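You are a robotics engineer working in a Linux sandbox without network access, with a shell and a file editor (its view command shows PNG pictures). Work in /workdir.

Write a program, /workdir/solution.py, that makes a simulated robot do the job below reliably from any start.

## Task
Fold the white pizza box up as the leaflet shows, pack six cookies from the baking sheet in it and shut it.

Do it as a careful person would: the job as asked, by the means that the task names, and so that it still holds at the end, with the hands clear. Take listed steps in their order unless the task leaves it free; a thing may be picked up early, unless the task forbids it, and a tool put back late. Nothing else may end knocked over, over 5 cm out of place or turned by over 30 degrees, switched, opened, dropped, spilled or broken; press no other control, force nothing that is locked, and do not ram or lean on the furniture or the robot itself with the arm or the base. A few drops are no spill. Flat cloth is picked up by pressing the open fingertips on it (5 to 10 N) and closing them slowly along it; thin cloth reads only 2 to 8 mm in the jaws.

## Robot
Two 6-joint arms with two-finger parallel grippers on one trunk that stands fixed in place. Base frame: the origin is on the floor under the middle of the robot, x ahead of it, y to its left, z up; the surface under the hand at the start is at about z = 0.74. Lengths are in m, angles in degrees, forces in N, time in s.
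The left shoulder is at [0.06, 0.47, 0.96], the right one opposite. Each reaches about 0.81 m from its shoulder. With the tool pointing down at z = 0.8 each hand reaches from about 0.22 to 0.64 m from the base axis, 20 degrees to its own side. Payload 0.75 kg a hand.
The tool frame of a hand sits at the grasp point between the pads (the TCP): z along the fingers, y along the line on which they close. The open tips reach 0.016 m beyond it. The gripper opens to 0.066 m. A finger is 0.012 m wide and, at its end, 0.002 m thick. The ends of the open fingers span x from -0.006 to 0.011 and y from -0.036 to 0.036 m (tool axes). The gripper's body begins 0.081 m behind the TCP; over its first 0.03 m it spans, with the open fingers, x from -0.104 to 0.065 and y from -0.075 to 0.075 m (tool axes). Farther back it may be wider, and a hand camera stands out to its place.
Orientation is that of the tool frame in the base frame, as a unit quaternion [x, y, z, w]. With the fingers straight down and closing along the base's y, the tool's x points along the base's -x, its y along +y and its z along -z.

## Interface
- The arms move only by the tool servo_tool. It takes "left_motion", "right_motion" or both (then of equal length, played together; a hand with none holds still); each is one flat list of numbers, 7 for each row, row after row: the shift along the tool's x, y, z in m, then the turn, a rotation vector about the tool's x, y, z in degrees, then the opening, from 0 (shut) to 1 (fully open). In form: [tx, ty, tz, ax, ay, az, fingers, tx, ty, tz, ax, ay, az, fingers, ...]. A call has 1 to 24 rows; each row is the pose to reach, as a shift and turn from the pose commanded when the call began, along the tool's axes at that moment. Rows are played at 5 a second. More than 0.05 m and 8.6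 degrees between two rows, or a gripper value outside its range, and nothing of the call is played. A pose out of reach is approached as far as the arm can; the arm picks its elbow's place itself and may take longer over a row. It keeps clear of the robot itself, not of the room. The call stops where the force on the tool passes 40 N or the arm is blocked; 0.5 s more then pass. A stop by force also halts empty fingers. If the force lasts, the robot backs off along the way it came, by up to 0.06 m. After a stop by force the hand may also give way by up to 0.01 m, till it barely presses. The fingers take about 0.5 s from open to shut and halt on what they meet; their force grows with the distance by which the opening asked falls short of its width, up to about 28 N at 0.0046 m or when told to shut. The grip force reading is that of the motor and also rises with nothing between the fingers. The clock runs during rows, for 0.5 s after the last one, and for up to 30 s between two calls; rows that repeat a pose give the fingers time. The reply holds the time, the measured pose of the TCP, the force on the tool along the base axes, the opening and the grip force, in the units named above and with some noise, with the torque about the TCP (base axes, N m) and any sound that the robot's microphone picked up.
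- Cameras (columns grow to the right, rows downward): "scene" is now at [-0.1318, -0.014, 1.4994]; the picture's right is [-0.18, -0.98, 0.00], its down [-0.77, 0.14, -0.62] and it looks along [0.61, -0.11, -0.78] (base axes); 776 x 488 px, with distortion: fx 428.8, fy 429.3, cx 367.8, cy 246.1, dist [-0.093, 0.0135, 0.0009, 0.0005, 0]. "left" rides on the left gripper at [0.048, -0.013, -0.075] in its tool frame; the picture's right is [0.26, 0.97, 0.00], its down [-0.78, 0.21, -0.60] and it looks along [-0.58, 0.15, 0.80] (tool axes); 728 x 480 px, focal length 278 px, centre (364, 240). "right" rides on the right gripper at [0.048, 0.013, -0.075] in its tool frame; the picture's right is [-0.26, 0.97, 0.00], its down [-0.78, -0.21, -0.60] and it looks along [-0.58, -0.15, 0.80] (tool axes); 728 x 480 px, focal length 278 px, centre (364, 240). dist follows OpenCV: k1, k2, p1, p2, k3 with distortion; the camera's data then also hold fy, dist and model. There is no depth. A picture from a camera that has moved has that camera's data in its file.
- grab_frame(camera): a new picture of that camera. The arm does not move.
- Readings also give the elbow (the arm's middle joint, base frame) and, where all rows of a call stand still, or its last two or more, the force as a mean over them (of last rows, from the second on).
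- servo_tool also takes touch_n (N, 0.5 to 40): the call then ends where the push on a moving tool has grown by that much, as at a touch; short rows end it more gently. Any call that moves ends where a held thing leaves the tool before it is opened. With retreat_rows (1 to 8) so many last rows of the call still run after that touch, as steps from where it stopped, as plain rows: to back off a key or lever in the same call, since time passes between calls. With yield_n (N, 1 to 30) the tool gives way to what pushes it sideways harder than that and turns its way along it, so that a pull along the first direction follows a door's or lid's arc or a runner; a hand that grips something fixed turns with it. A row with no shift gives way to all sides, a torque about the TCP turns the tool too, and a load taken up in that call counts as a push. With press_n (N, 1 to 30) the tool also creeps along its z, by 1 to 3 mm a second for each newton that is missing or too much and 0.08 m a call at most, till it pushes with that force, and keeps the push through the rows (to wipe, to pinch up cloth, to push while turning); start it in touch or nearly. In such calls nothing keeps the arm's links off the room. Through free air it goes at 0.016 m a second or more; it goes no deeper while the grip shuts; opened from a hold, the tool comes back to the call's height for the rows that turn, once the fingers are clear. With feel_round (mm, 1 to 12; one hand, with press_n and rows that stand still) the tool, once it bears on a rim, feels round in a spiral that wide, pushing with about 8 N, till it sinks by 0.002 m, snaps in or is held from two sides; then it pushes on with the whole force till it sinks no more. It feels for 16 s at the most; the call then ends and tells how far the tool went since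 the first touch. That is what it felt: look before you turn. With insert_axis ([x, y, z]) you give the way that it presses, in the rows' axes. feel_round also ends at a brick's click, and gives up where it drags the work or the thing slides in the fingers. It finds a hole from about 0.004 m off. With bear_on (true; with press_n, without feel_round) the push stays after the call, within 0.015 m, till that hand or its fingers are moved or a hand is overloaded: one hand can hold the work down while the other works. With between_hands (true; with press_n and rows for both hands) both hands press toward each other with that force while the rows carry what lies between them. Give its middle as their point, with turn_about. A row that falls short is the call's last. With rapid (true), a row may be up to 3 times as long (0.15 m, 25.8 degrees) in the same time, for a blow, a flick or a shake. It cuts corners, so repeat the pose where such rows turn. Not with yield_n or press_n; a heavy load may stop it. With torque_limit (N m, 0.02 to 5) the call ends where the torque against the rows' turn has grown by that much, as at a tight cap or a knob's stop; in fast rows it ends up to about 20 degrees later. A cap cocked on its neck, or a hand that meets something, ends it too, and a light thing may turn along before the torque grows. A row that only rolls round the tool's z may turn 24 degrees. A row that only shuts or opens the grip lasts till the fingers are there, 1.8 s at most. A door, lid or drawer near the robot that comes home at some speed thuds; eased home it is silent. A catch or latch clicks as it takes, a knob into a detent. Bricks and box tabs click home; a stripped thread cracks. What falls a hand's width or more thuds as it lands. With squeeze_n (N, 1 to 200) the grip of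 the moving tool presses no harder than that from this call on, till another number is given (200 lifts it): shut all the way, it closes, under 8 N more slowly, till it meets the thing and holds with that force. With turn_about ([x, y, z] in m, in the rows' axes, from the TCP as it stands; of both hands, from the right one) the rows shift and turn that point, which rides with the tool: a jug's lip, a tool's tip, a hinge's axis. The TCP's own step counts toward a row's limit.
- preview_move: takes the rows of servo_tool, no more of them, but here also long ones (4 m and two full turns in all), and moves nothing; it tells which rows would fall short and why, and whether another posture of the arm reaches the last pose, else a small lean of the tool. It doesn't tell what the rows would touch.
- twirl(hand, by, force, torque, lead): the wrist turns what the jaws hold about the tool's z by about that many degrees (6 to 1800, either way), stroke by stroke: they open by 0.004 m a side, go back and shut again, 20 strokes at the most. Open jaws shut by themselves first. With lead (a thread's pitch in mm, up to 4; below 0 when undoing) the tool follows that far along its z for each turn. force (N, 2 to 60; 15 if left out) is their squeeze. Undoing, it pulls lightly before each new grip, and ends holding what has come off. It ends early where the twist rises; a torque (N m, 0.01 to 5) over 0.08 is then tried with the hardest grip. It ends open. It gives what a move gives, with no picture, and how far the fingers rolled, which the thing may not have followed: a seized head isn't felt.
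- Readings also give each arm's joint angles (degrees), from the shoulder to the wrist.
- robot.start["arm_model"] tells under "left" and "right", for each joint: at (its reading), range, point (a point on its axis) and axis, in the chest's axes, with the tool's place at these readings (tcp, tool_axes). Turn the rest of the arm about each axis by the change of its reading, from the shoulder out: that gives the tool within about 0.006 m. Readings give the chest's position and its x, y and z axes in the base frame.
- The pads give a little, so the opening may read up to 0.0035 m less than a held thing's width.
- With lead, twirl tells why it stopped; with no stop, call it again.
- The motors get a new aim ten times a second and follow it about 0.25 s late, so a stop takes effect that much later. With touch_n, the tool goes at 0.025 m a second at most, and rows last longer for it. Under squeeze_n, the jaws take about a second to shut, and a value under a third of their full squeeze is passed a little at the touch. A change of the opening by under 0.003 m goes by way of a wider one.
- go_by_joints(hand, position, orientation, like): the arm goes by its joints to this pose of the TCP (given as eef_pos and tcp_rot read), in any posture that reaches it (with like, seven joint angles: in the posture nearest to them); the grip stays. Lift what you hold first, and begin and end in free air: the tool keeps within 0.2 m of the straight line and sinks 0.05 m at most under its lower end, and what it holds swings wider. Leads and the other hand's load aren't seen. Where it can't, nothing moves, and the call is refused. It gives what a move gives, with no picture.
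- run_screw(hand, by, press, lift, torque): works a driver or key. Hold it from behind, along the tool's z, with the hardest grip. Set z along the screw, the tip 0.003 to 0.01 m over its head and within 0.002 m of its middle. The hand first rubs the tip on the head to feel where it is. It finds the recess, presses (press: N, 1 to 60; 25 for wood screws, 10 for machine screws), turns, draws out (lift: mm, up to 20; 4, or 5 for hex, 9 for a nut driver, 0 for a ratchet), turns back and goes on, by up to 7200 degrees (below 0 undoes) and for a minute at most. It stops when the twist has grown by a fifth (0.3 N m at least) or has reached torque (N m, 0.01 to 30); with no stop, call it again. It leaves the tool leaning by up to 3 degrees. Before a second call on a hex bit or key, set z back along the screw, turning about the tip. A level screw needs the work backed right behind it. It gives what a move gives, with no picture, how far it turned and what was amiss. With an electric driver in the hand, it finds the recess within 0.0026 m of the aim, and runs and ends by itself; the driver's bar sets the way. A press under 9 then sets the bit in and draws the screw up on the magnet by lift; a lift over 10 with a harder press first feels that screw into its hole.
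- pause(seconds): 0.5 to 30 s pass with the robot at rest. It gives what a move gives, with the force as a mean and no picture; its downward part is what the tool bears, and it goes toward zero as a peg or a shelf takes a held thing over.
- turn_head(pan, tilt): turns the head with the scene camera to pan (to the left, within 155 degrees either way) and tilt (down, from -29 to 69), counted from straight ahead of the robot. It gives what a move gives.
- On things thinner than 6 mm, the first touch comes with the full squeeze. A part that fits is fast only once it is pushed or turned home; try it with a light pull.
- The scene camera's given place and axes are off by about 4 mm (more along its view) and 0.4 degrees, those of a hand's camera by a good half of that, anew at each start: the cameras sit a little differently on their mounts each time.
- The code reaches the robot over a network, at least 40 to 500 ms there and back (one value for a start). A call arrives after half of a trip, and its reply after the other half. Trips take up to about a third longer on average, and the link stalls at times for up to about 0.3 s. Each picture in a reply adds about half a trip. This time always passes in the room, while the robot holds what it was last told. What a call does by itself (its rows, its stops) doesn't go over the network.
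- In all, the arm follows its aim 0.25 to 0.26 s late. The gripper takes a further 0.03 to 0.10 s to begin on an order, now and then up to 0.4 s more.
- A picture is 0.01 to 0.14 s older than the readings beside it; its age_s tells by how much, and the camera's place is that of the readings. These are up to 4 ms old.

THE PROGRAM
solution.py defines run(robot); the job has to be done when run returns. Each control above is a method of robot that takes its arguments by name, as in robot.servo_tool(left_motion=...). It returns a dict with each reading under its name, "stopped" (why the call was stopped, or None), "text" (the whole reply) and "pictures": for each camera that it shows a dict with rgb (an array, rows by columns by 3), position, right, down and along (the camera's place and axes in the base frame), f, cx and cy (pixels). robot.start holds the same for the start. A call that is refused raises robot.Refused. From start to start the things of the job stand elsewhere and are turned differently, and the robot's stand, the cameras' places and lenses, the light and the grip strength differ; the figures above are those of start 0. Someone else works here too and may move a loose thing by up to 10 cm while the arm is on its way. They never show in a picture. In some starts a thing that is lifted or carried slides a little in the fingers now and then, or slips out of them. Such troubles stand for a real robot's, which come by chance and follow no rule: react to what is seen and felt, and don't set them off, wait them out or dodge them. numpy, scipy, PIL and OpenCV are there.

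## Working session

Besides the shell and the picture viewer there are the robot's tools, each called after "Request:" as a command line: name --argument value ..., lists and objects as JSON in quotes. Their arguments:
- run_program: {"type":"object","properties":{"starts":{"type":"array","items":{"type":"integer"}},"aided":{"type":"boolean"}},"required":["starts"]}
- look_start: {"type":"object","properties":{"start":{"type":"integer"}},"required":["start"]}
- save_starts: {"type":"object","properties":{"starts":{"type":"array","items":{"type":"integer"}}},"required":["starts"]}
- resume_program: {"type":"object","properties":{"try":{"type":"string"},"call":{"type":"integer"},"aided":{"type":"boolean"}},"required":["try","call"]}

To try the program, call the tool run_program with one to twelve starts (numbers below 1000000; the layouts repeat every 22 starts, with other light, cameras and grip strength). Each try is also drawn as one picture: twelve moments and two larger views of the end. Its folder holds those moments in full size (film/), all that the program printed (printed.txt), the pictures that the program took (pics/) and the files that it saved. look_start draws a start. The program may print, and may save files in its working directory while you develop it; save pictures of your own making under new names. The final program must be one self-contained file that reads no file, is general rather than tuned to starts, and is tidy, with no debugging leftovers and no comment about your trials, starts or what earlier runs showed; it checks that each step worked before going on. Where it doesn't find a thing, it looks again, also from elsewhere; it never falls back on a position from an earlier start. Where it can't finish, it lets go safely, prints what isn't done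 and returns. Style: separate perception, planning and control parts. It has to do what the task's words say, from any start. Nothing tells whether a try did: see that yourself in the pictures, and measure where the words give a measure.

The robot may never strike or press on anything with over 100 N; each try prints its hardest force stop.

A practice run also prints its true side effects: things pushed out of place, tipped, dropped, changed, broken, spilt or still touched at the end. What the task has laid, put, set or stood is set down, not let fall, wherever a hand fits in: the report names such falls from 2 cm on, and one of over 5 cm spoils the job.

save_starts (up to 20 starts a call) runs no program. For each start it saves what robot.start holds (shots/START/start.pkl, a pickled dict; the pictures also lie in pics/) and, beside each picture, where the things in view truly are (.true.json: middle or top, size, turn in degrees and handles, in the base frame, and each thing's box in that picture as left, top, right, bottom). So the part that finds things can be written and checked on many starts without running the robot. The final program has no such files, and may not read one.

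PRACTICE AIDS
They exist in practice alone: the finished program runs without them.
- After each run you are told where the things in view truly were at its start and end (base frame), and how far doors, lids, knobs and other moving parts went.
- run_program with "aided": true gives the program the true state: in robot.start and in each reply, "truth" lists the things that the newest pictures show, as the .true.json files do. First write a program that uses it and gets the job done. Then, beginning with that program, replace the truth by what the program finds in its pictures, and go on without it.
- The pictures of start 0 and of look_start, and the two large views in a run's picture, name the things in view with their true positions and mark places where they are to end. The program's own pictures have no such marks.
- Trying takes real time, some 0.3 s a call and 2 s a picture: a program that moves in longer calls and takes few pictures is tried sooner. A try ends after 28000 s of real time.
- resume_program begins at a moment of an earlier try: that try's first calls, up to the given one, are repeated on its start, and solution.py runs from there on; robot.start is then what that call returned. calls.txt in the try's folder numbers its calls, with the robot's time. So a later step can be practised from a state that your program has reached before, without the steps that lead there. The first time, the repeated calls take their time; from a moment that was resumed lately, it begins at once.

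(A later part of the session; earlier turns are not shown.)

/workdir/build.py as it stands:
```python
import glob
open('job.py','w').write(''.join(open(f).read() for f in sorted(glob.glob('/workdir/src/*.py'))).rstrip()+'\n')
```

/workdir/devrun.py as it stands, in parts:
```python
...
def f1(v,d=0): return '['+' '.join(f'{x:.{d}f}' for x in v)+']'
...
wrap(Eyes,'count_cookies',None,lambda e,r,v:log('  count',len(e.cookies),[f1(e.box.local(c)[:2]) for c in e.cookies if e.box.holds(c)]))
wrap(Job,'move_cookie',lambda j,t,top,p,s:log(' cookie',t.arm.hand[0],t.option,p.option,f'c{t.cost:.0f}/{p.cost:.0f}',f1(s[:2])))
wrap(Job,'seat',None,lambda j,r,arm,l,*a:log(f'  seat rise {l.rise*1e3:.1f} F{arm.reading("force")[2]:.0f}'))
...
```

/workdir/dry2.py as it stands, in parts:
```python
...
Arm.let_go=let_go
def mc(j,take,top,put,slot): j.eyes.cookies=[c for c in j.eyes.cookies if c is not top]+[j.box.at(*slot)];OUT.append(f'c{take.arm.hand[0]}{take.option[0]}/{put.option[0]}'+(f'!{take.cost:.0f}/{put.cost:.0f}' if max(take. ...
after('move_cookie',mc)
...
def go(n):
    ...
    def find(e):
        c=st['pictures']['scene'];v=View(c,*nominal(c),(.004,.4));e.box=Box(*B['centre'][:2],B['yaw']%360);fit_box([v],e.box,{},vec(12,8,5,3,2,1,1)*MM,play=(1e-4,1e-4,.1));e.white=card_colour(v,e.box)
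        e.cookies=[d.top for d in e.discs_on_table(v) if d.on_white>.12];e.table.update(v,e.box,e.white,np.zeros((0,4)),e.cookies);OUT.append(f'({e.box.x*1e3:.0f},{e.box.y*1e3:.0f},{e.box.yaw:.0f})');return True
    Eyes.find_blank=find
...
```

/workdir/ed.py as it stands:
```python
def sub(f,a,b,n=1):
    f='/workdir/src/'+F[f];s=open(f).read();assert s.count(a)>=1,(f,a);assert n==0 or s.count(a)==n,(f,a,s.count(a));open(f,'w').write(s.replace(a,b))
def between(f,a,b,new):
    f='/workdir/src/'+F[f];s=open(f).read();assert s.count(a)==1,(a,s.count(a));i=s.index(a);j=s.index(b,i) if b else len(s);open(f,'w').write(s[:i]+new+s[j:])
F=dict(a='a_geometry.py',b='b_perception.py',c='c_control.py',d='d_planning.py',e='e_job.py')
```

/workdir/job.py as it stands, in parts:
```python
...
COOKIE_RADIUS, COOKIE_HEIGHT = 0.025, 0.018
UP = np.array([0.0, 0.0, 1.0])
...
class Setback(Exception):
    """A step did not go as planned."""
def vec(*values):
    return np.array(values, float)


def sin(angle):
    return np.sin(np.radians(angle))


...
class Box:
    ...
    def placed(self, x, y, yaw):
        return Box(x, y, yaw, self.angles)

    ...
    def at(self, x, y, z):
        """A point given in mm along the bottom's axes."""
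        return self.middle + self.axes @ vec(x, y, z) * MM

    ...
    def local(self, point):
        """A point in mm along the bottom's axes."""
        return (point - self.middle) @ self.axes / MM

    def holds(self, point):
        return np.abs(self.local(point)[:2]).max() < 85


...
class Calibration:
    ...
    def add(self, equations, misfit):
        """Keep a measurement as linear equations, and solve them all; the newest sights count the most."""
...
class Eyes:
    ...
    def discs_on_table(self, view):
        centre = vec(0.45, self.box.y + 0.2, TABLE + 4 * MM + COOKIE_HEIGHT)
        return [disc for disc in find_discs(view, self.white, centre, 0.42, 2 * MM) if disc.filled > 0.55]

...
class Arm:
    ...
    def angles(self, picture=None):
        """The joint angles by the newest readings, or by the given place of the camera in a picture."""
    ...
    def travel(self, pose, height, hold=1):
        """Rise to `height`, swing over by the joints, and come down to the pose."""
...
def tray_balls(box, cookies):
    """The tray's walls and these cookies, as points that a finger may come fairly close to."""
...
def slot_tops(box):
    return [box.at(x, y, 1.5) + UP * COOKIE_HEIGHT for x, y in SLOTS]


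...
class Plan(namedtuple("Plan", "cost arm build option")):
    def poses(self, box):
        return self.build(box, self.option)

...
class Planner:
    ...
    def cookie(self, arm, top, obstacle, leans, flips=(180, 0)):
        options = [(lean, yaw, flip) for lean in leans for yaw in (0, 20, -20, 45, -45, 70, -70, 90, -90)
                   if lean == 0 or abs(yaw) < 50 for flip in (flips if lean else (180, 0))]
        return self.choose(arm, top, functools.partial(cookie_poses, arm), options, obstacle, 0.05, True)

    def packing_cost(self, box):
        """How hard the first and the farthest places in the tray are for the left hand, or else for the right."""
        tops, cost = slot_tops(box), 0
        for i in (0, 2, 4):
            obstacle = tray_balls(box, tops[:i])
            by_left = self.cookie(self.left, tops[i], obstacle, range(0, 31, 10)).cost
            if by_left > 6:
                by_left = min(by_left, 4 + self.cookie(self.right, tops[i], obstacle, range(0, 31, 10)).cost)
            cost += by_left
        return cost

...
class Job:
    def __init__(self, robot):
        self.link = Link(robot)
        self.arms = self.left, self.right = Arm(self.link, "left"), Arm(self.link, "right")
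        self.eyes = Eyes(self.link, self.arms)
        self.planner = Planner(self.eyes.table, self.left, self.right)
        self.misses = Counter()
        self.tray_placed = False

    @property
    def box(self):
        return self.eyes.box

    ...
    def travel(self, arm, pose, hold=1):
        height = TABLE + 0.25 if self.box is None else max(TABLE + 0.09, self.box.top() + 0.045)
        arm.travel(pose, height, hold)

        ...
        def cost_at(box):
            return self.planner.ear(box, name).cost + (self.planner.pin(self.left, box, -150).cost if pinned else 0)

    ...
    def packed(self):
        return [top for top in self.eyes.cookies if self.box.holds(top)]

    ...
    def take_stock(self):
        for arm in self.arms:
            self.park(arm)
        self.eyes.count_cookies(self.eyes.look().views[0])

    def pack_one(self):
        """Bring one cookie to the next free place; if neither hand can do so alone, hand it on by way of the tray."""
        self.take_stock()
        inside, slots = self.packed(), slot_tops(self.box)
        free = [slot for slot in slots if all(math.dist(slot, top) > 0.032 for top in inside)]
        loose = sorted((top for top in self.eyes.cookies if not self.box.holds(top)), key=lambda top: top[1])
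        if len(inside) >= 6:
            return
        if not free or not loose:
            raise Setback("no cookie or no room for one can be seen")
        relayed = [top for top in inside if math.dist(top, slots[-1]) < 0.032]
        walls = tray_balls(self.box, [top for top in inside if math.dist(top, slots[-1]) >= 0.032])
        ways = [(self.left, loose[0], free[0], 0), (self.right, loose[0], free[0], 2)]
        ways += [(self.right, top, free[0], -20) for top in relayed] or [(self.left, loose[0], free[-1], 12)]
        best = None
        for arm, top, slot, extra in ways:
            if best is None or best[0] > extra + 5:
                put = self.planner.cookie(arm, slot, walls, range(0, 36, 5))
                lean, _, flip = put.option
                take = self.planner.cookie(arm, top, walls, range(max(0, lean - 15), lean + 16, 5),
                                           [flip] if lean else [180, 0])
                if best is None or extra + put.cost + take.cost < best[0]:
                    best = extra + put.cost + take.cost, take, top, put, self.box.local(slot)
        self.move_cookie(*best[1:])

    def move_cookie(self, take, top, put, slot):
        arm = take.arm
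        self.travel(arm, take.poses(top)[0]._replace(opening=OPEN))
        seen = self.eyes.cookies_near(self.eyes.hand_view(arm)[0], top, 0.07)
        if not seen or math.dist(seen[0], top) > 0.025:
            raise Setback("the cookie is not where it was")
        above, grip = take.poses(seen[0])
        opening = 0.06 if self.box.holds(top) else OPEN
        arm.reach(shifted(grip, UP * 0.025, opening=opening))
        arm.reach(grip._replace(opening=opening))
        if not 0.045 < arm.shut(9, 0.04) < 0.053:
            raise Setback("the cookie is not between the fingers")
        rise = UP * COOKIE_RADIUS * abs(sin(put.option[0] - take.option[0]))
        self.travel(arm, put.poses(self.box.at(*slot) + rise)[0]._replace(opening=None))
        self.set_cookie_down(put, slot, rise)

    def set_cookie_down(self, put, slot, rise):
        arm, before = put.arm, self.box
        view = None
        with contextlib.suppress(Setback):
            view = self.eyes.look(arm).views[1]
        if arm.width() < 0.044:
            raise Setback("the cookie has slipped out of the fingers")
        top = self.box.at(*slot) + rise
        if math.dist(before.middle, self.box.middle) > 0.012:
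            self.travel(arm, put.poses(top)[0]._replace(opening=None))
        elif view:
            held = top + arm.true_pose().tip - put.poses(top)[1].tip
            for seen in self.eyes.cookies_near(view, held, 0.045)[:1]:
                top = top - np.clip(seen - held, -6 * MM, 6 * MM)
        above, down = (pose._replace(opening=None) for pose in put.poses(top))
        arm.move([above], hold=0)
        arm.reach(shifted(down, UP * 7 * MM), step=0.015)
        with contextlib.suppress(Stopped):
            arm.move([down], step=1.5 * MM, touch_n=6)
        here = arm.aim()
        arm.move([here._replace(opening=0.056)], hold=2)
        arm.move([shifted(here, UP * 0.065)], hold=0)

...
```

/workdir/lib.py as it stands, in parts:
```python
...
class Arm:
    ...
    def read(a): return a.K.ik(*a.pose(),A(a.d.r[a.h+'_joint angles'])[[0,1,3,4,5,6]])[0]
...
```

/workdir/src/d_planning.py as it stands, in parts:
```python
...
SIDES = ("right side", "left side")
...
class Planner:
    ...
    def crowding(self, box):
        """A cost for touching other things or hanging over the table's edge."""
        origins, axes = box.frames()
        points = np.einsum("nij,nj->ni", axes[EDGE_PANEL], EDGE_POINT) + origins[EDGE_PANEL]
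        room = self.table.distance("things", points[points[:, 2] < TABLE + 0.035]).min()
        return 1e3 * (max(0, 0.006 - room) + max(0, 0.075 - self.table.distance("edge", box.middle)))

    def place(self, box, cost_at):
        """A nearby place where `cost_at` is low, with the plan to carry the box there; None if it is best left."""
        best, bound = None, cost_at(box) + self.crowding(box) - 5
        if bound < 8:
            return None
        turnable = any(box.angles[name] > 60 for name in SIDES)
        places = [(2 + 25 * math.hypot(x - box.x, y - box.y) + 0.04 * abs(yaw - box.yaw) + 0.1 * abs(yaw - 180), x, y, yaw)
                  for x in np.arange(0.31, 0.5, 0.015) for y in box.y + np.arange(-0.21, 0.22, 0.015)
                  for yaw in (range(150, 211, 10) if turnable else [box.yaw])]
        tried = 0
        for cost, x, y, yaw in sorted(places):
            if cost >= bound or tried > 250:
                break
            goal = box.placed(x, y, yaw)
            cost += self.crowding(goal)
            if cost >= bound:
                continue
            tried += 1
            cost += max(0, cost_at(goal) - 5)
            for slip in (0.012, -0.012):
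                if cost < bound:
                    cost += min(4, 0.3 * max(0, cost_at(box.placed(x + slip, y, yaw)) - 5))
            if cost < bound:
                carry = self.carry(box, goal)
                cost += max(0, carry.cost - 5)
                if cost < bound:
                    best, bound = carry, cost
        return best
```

View /workdir/shots/9/pics/000_scene.png

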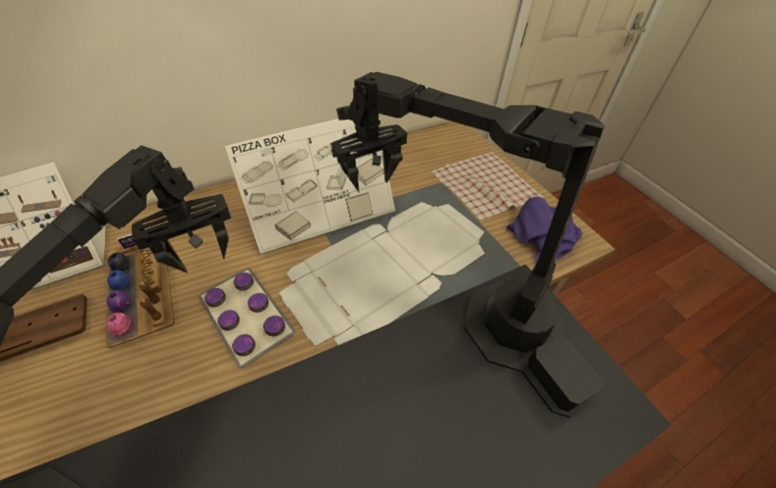

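```bash
cd /workdir && python3 - <<'E'
from ed import *
s=open('src/d_planning.py').read()
i=s.index('    def place(self, box, cost_at):')
s=s[:i]+'''    def place(self, box, cost_at):
        """A nearby place where `cost_at` is low, with the plan to carry the box there; None if it is best left."""
        def detour(x, y, yaw):
            return 2 + 25 * math.hypot(x - box.x, y - box.y) + 0.04 * abs(yaw - box.yaw) + 0.1 * abs(yaw - 180)

        best, chosen, bound = None, box, cost_at(box) + self.crowding(box) - 5
        if bound < 8:
            return None
        turnable, tried = any(box.angles[name] > 60 for name in SIDES), set()
        places = itertools.product(np.arange(0.31, 0.5, 0.03), box.y + np.arange(-0.21, 0.22, 0.03),
                                   range(150, 211, 10) if turnable else [box.yaw])
        for _ in range(3):
            for cost, *place in sorted((detour(*place), *place) for place in places):
                goal, key = box.placed(*place), tuple(np.round(place, 3))
                cost += self.crowding(goal) if cost < bound else 0
                if cost >= bound or key in tried:
                    continue
                tried.add(key)
                cost += max(0, cost_at(goal) - 5)
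                for slip in (0.012, -0.012):
                    if cost < bound:
                        cost += min(4, 0.3 * max(0, cost_at(box.placed(goal.x + slip, goal.y, goal.yaw)) - 5))
                if cost < bound:
                    carry = self.carry(box, goal)
                    cost += max(0, carry.cost - 5)
                    if cost < bound:
                        best, chosen, bound = carry, goal, cost
            steps = vec(-1, 0, 1)
            places = itertools.product(np.maximum(0.31, chosen.x + steps * 0.015), chosen.y + steps * 0.015,
                                       chosen.yaw + steps * 5 * turnable)
        return best
'''
open('src/d_planning.py','w').write(s)
E
python3 build.py; (python3 dry2.py 9 0 1 2 3 4 5 6 7 10 11 > /tmp/d1.txt 2>&1 & python3 dry2.py 8 12 13 14 15 16 17 18 19 20 21 > /tmp/d2.txt 2>&1; wait); cat /tmp/d1.txt /tmp/d2.txt
```

```text
9 70s/915s (368,-261,191) ls rs (430,-261,180) lbe rbe lfe (415,-276,180) rfe fw (400,-276,190) (370,-216,150) roll(0,0.05,1,-30)c2/10/1 rollL!10 llw (385,-201,155) lf rlw (385,-246,190) (370,-231,180) pack cr0/0 cr0/0 cr15/0!37/0 cr5/0 cr15/0 [okies: the left arm cannot reach] [Not done: packing six cookies.]
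0 17s/934s (443,-223,199) rs ls (400,-223,180) lbe rbe lfe (385,-238,180) rfe fw (340,-148,180) roll(0,0.05,1,0)c2/1/1 llw (340,-88,180) lf rlw (430,-88,180) pack cr5/0 cl0/10 cr0/0 cl0/10 cr0/0 cl10/25 cl10/25 cl0/10 shut 0 tuck(12,0,25,-1)c1 bs(10,0,-90)c1
1 16s/954s (322,-74,158) ls rs (430,-74,180) lbe rbe lfe (370,-14,180) earL rfe (370,-74,180) fw (340,-104,180) roll(0,0.05,1,0)c2/1/1 llw lf rlw (430,-104,180) pack cl0/15 cr0/0 cl0/15 cr0/0 cl0/15 cr0/0 cl15/30 cl15/30!1/16 cl0/15 shut 0 tuck(12,0,25,-1)c1 bs(10,0,-90)c1
2 22s/969s (307,-201,152) ls rs (430,-171,180) lbe (400,-171,180) rbe lfe (340,-186,180) rfe (370,-171,180) fw (340,-141,180) roll(0,0.05,1,0)c2/1/1 llw (340,-96,180) lf rlw (430,-96,180) pack cl0/15 cr0/0 cl0/15 cr0/0 cl0/15 cr0/0 cl10/25 cl15/30 cl0/15 shut 0 tuck(12,0,25,-1)c1 bs(10,0,-90)c1
3 15s/993s (334,-65,143) ls rs lbe (340,-65,180) rbe (400,-95,180) lfe (340,-35,180) earL rfe (370,-65,180) fw (310,-95,180) roll(0,0.05,1,0)c2/1/1 llw lf rlw (430,-95,180) pack cl0/15 cr0/0 cl0/15 cr0/0 cl0/15 cr0/0 cl10/25 cl15/30 cl0/15 shut 0 tuck(12,0,25,-1)c1 bs(10,0,-90)c1
4 13s/953s (381,-119,179) rs (415,-119,179) ls (370,-134,175) lbe rbe earR!11 lfe (325,-164,180) rfe (370,-119,180) fw roll(0,0.05,1,0)c2/1/5 llw (370,-89,180) lf rlw (430,-89,180) pack cl0/10 cr0/0 cl0/10 cr0/0 cl0/10 cr0/0 cl10/25 cl10/25 cl0/10 shut 0 tuck(12,0,25,-1)c1 bs(10,0,-90)c1
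5 33s/908s (311,-299,203) ls (325,-239,203) rs (430,-239,180) lbe rbe lfe (415,-269,180) rfe fw (340,-149,180) roll(0,0.05,1,0)c2/1/1 llw (340,-119,175) lf rlw (430,-104,180) pack cr15/0 cr5/0 cr0/0 cl15/30 cl15/30!0/16 cl0/15 shut 0 tuck(12,0,25,-1)c1 bs(10,0,-90)c1
6 27s/915s (374,-221,175) ls rs (430,-221,180) lbe rbe lfe (400,-251,180) rfe fw (340,-146,180) roll(0,0.05,1,0)c2/1/1 llw (340,-116,175) lf rlw (430,-101,180) pack cr5/0 cr0/0 cl0/15 cr0/0 cl15/30 cl15/30!0/13 cl0/15 shut 0 tuck(12,0,25,-1)c1 bs(10,0,-90)c1
7 35s/998s (468,-193,178) rs ls (400,-223,180) lbe rbe lfe (385,-238,180) rfe fw (370,-133,170) roll(0,0.05,1,0)c2/1/1 llw lf rlw (460,-103,180) pack cl5/20 cr0/0 cl5/20 cr0/0 cl5/20 cr0/0 cl20/35 cl5/20 cr0/5 cl5/20 shut 0 tuck(12,0,50,-1)c1 bs(10,0,-90)c1
10 19s/934s (413,-247,149) ls rs lbe rbe (415,-247,180) lfe rfe fw (340,-142,180) roll(0,0.05,1,0)c2/1/1 llw (340,-97,180) lf rlw (430,-97,180) pack cl0/15 cr0/0 cl10/15 cr0/0 cr10/0 cl10/25 cl15/30 cl0/15 shut 0 tuck(12,0,25,-1)c1 bs(10,0,-90)c1
11 29s/826s (446,-249,192) rs ls (400,-249,180) lbe rbe lfe rfe fw (385,-159,170) roll(0,0.05,1,-15)c2/6/1 llw lf rlw (475,-144,175) pack cr0/0 cr15/0 cr15/0 cl15/30!0/24 cr0/0 cl15/30!0/24 [e or no room for one can be seen] [Not done: packing six cookies.]
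8 42s/877s (379,-275,168) ls rs (430,-275,180) lbe rbe lfe rfe fw (385,-290,180) (370,-215,150) roll(0,0.05,1,-30)c2/10/1 rollL!10 llw (385,-185,160) lf rlw (460,-185,170) pack cr0/0 cr0/0 cr15/0 cr5/0 cr15/0 cl20/35!0/33 shut 0 tuck(20,24,50,-1)c1 bs(10,0,-90)c1
12 15s/976s (399,-96,182) rs (430,-96,182) ls (370,-156,180) lbe rbe lfe (325,-171,180) rfe (370,-171,180) fw (340,-141,180) roll(0,0.05,1,0)c2/1/1 llw (340,-96,180) lf rlw (430,-96,180) pack cl0/15 cr0/0 cl0/15 cr0/0 cl0/15 cr0/0 cl10/25 cl15/30 cl0/15 shut 0 tuck(12,0,25,-1)c1 bs(10,0,-90)c1
13 23s/957s (356,-199,212) rs (415,-154,212) crowd!10 crowd!10 crowd!10 crowd!10 (430,-154,180) ls (370,-154,180) lbe rbe lfe (340,-184,180) rfe (370,-184,180) fw (355,-139,180) roll(0,0.05,1,0)c2/1/1 llw (355,-94,180) lf rlw (430,-94,180) pack cr15/0 cl0/15 cr0/0 cl0/15 cr0/0 cl10/25 cl10/25 cl0/15 shut 0 tuck(12,0,25,-1)c1 bs(10,0,-90)c1
14 16s/966s (366,-183,149) ls rs lbe rbe (370,-183,180) lfe (355,-198,180) rfe fw (325,-153,180) roll(0,0.05,1,0)c2/1/1 llw (325,-93,180) lf rlw (430,-93,180) pack cl0/15 cr0/0 cl0/15 cr0/0 cl0/15 cr0/0 cl10/25 cl10/25 cl0/15 shut 0 tuck(12,0,25,-1)c1 bs(10,0,-90)c1
15 26s/889s (351,-240,202) ls rs (430,-240,180) lbe rbe lfe (415,-270,180) rfe fw (355,-135,180) roll(0,0.05,1,0)c2/1/1 llw (355,-120,175) lf rlw (430,-105,180) pack cr0/0 cr15/0 cr15/0 cl15/30 cl20/35!2/15 cl0/15 shut 0 tuck(12,0,25,-1)c1 bs(10,0,-90)c1
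16 17s/979s (461,-64,183) rs (430,-79,183) ls (355,-124,180) lbe rbe earR!11 lfe (325,-49,180) earL rfe (370,-64,180) fw (355,-124,180) roll(0,0.05,1,0)c2/1/1 llw (355,-94,180) lf rlw (430,-94,180) pack cl0/15 cr0/0 cl0/15 cr0/0 cl0/15 cr0/0 cl10/25 cl10/25!0/10 cl0/15 shut 0 tuck(12,0,25,-1)c1 bs(10,0,-90)c1
17 17s/989s (361,-142,168) ls rs (400,-142,160) lbe rbe (400,-142,180) lfe (325,-172,180) rfe (370,-172,180) fw (340,-142,180) roll(0,0.05,1,0)c2/1/1 llw (325,-97,180) lf rlw (430,-97,180) pack cl0/15 cr0/0 cl0/15 cr0/0 cl0/15 cr0/0 cl10/25 cl15/30 cl0/15 shut 0 tuck(12,0,25,-1)c1 bs(10,0,-90)c1
18 16s/968s (310,-148,178) ls rs (430,-163,180) lbe rbe lfe (340,-178,180) rfe (370,-178,180) fw (340,-148,180) roll(0,0.05,1,0)c2/1/1 llw (340,-88,180) lf rlw (430,-88,180) pack cl0/10 cr0/0 cl0/10 cr0/0 cl0/10 cr0/0 cl10/25 cl10/25 cl0/10 shut 0 tuck(12,0,25,-1)c1 bs(10,0,-90)c1
19 36s/990s (448,-240,185) rs ls (400,-240,180) lbe rbe lfe rfe fw (385,-120,165) roll(0,0.05,1,0)c2/1/1 llw lf rlw (460,-105,180) pack cl5/20 cr0/0 cl10/20 cr0/0 cl35/20 cr0/0 cl20/35 cl5/20 cr0/5 cl5/20 shut 0 tuck(12,0,50,-1)c1 bs(10,0,-90)c1
20 17s/975s (404,-28,185) rs (430,-88,185) ls (355,-133,180) lbe rbe lfe (325,-58,180) earL rfe (370,-73,180) fw (340,-103,180) roll(0,0.05,1,0)c2/1/1 llw lf rlw (430,-103,180) pack cl0/15 cr0/0 cl0/15 cr0/0 cl0/15 cr0/0 cl15/30 cl15/30!0/15 cl0/15 shut 0 tuck(12,0,25,-1)c1 bs(10,0,-90)c1
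21 18s/946s (382,-201,147) ls rs lbe rbe (385,-201,180) lfe (370,-216,180) rfe fw (325,-156,180) roll(0,0.05,1,0)c2/1/1 llw (325,-96,180) lf rlw (430,-96,180) pack cr10/0 cl0/15 cr0/0 cl0/15 cr0/0 cl10/25 cl15/30 cl0/15 shut 0 tuck(12,0,25,-1)c1 bs(10,0,-90)c1
```

```bash
cd /workdir && python3 - <<'E'
from ed import *
between('e','    def pack_one(self):','    def move_cookie(','''    def pack_one(self):
        """Bring one cookie to the next free place, or to where the right hand can take it over from the left."""
        self.take_stock()
        inside, slots = self.packed(), slot_tops(self.box)
        free = [slot for slot in slots if all(math.dist(slot, top) > 0.032 for top in inside)]
        loose = sorted((top for top in self.eyes.cookies if not self.box.holds(top)), key=lambda top: top[1])
        if len(inside) >= 6:
            return
        if not free or not loose:
            raise Setback("no cookie or no room for one can be seen")
        relayed = [top for top in inside if math.dist(top, slots[-1]) < 0.032]
        walls = tray_balls(self.box, [top for top in inside if math.dist(top, slots[-1]) >= 0.032])
        ways = [(0, self.left, loose[0], free[0]), (2, self.right, loose[0], free[0])]
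        ways += [(-20, self.right, top, free[0]) for top in relayed] or [(12, self.left, loose[0], free[-1])]
        ways += [(10, self.left, loose[0], spot) for spot in self.vacated
                 if spot[1] < loose[0][1] - 0.02 and math.dist(spot, loose[0]) > 0.05]
        take, top, put, goal = self.planner.transfer(ways, walls)
        self.move_cookie(take, top, put, goal)
        if take.arm is self.right and take.cost < 8 and not self.box.holds(top):
            self.vacated.append(top)

''')
sub('e','''    def move_cookie(self, take, top, put, slot):''','''    def move_cookie(self, take, top, put, goal):''')
sub('e','''        rise = UP * COOKIE_RADIUS * abs(sin(put.option[0] - take.option[0]))
        self.travel(arm, put.poses(self.box.at(*slot) + rise)[0]._replace(opening=None))
        self.set_cookie_down(put, slot, rise)

    def set_cookie_down(self, put, slot, rise):
        arm, before = put.arm, self.box
        view = None
''','''        self.set_cookie_down(put, goal + UP * COOKIE_RADIUS * abs(sin(put.option[0] - take.option[0])))

    def set_cookie_down(self, put, top):
        arm, before, view = put.arm, self.box, None
        self.travel(arm, put.poses(top)[0]._replace(opening=None))
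''')
sub('e','''        top = self.box.at(*slot) + rise
        if math''','''        if before.holds(top):
            top = self.box.at(*before.local(top))
        if math''')
sub('e','''        self.tray_placed = False
''','''        self.tray_placed = False
        self.vacated = []       # places on the baking sheet from which the right hand has taken a cookie
''')
sub('d','''    def packing_cost(self, box):''','''    def transfer(self, ways, walls):
        """The best of these ways (a cost, an arm, a cookie and its goal), with the plans to take it and put it down."""
        best, bound = None, math.inf
        for extra, arm, top, goal in ways:
            if bound > extra + 5:
                put = self.cookie(arm, goal, walls, range(0, 36, 5))
                lean, _, flip = put.option
                take = self.cookie(arm, top, walls, range(max(0, lean - 15), lean + 16, 5), [flip] if lean else [180, 0])
                if extra + put.cost + take.cost < bound:
                    best, bound = (take, top, put, goal), extra + put.cost + take.cost
        return best

    def packing_cost(self, box):''')
s=open('dry2.py').read()
s=s.replace("+[j.box.at(*slot)];OUT.append(f'c{take.arm.hand[0]}","+[slot];OUT.append(f'{\"c\" if j.box.holds(slot) else \"S\"}{take.arm.hand[0]}")
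s=s.replace("e.cookies=[d.top for d in e.discs_on_table(v) if d.on_white>.12];","e.cookies=[np.array(c)+UP*.008 for c in {tuple(t['centre']) for t in TT if t['name']=='cookie'}];")
open('dry2.py','w').write(s)
s=open('devrun.py').read()
s=s.replace("f1(s[:2])))","f1(j.box.local(s)[:2])))")
open('devrun.py','w').write(s)
E
python3 build.py; (python3 dry2.py 9 11 5 7 > /tmp/d1.txt 2>&1 & python3 dry2.py 8 15 19 6 > /tmp/d2.txt 2>&1; wait); cat /tmp/d1.txt /tmp/d2.txt | sed 's/.*pack /pack /'
```

```text
pack cr0/0 cr5/0 Sl10/0 cr0/0 cr5/0 cr15/0!10/0 Sl0/0 cr0/0 shut 0 tuck(20,24,50,-1)c2 bs(10,0,90)c2
pack cr0/0 cr15/0 cr15/0 Sl0/0 cr0/0 Sl0/0 cr0/5 Sl0/0 cr0/0 shut 0 tuck(16,12,50,-1)c1 bs(10,0,-90)c1
pack cr15/0 cr5/0 cr0/0 cl15/30 Sl0/0 cr15/0 cl0/15 shut 0 tuck(12,0,25,-1)c1 bs(10,0,-90)c1
pack cl5/20 cr0/0 cl5/20 cr0/0 cl5/20 cr0/0 cl20/35 cl5/20 cr0/5 cl5/20 shut 0 tuck(12,0,50,-1)c1 bs(10,0,-90)c1
pack cr0/0 cr0/0 cr15/0 cr5/0 cr15/0 Sl0/0 cr0/0 shut 0 tuck(20,24,50,-1)c1 bs(10,0,-90)c1
pack cr0/0 cr15/0 cr15/0 cl15/30 Sl0/0 cr0/0 cl0/15 shut 0 tuck(12,0,25,-1)c1 bs(10,0,-90)c1
pack cl5/20 cr0/0 cl10/20 cr0/0 cl35/20 cr0/0 cl20/35 cl5/20 cr0/5 cl5/20 shut 0 tuck(12,0,50,-1)c1 bs(10,0,-90)c1
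pack cr5/0 cr0/0 cl0/15 cr0/0 cl15/30 cl15/30!0/13 cl0/15 shut 0 tuck(12,0,25,-1)c1 bs(10,0,-90)c1
```

```bash
cd /workdir && cp devrun.py solution.py && cat variant.py && cp -r src /tmp/src_062 && cat lg2 mon2.py
```

```text
#!/bin/bash
# lg2 RUN from_time to_time
for f in $(ls -d /workdir/runs/$1); do echo "== $f"; awk -v a=${2:-0} -v b=${3:-99999} '$1>=a && $1<=b' $f/log.txt | grep -v "${4:-seat rise\|sight [rl] \|^ *[0-9]*     \[}" | sed -E 's/stopped in //; s/\(the readings.*//; s/; the commanded.*//; s/ +/ /g; s/folding the //' | cut -c1-130; done
import sys,cv2,numpy as np,glob
# mon2.py RUN COLS SCALE crop(x,y,w,h|-) names
run=sorted(glob.glob('/workdir/runs/'+sys.argv[1]))[-1];cols=int(sys.argv[2]);sc=float(sys.argv[3]);ims=[]
crop=None if sys.argv[4]=='-' else list(map(int,sys.argv[4].split(',')))
for n in sys.argv[5:]:
    fs=glob.glob(f'{run}/p{int(n):04d}?.jpg') if n.isdigit() else sorted(glob.glob(f'{run}/{n}'))
    for f in fs:
        im=cv2.imread(f);W,H=(crop[2:] if crop else (728,480))
        if crop and f[-5]=='s': im=im[crop[1]:crop[1]+H,crop[0]:crop[0]+W]
        im=cv2.resize(im,(int(W*sc),int(H*sc)),interpolation=cv2.INTER_AREA if im.shape[1]>W*sc else cv2.INTER_CUBIC)
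        cv2.putText(im,f.split('/')[-1][:-4],(4,16),0,0.55,(0,255,255),2);ims.append(im)
ims+=[ims[0]*0]*(-len(ims)%cols)
cv2.imwrite('/workdir/v/a.png',np.vstack([np.hstack(ims[i:i+cols]) for i in range(0,len(ims),cols)]))
```

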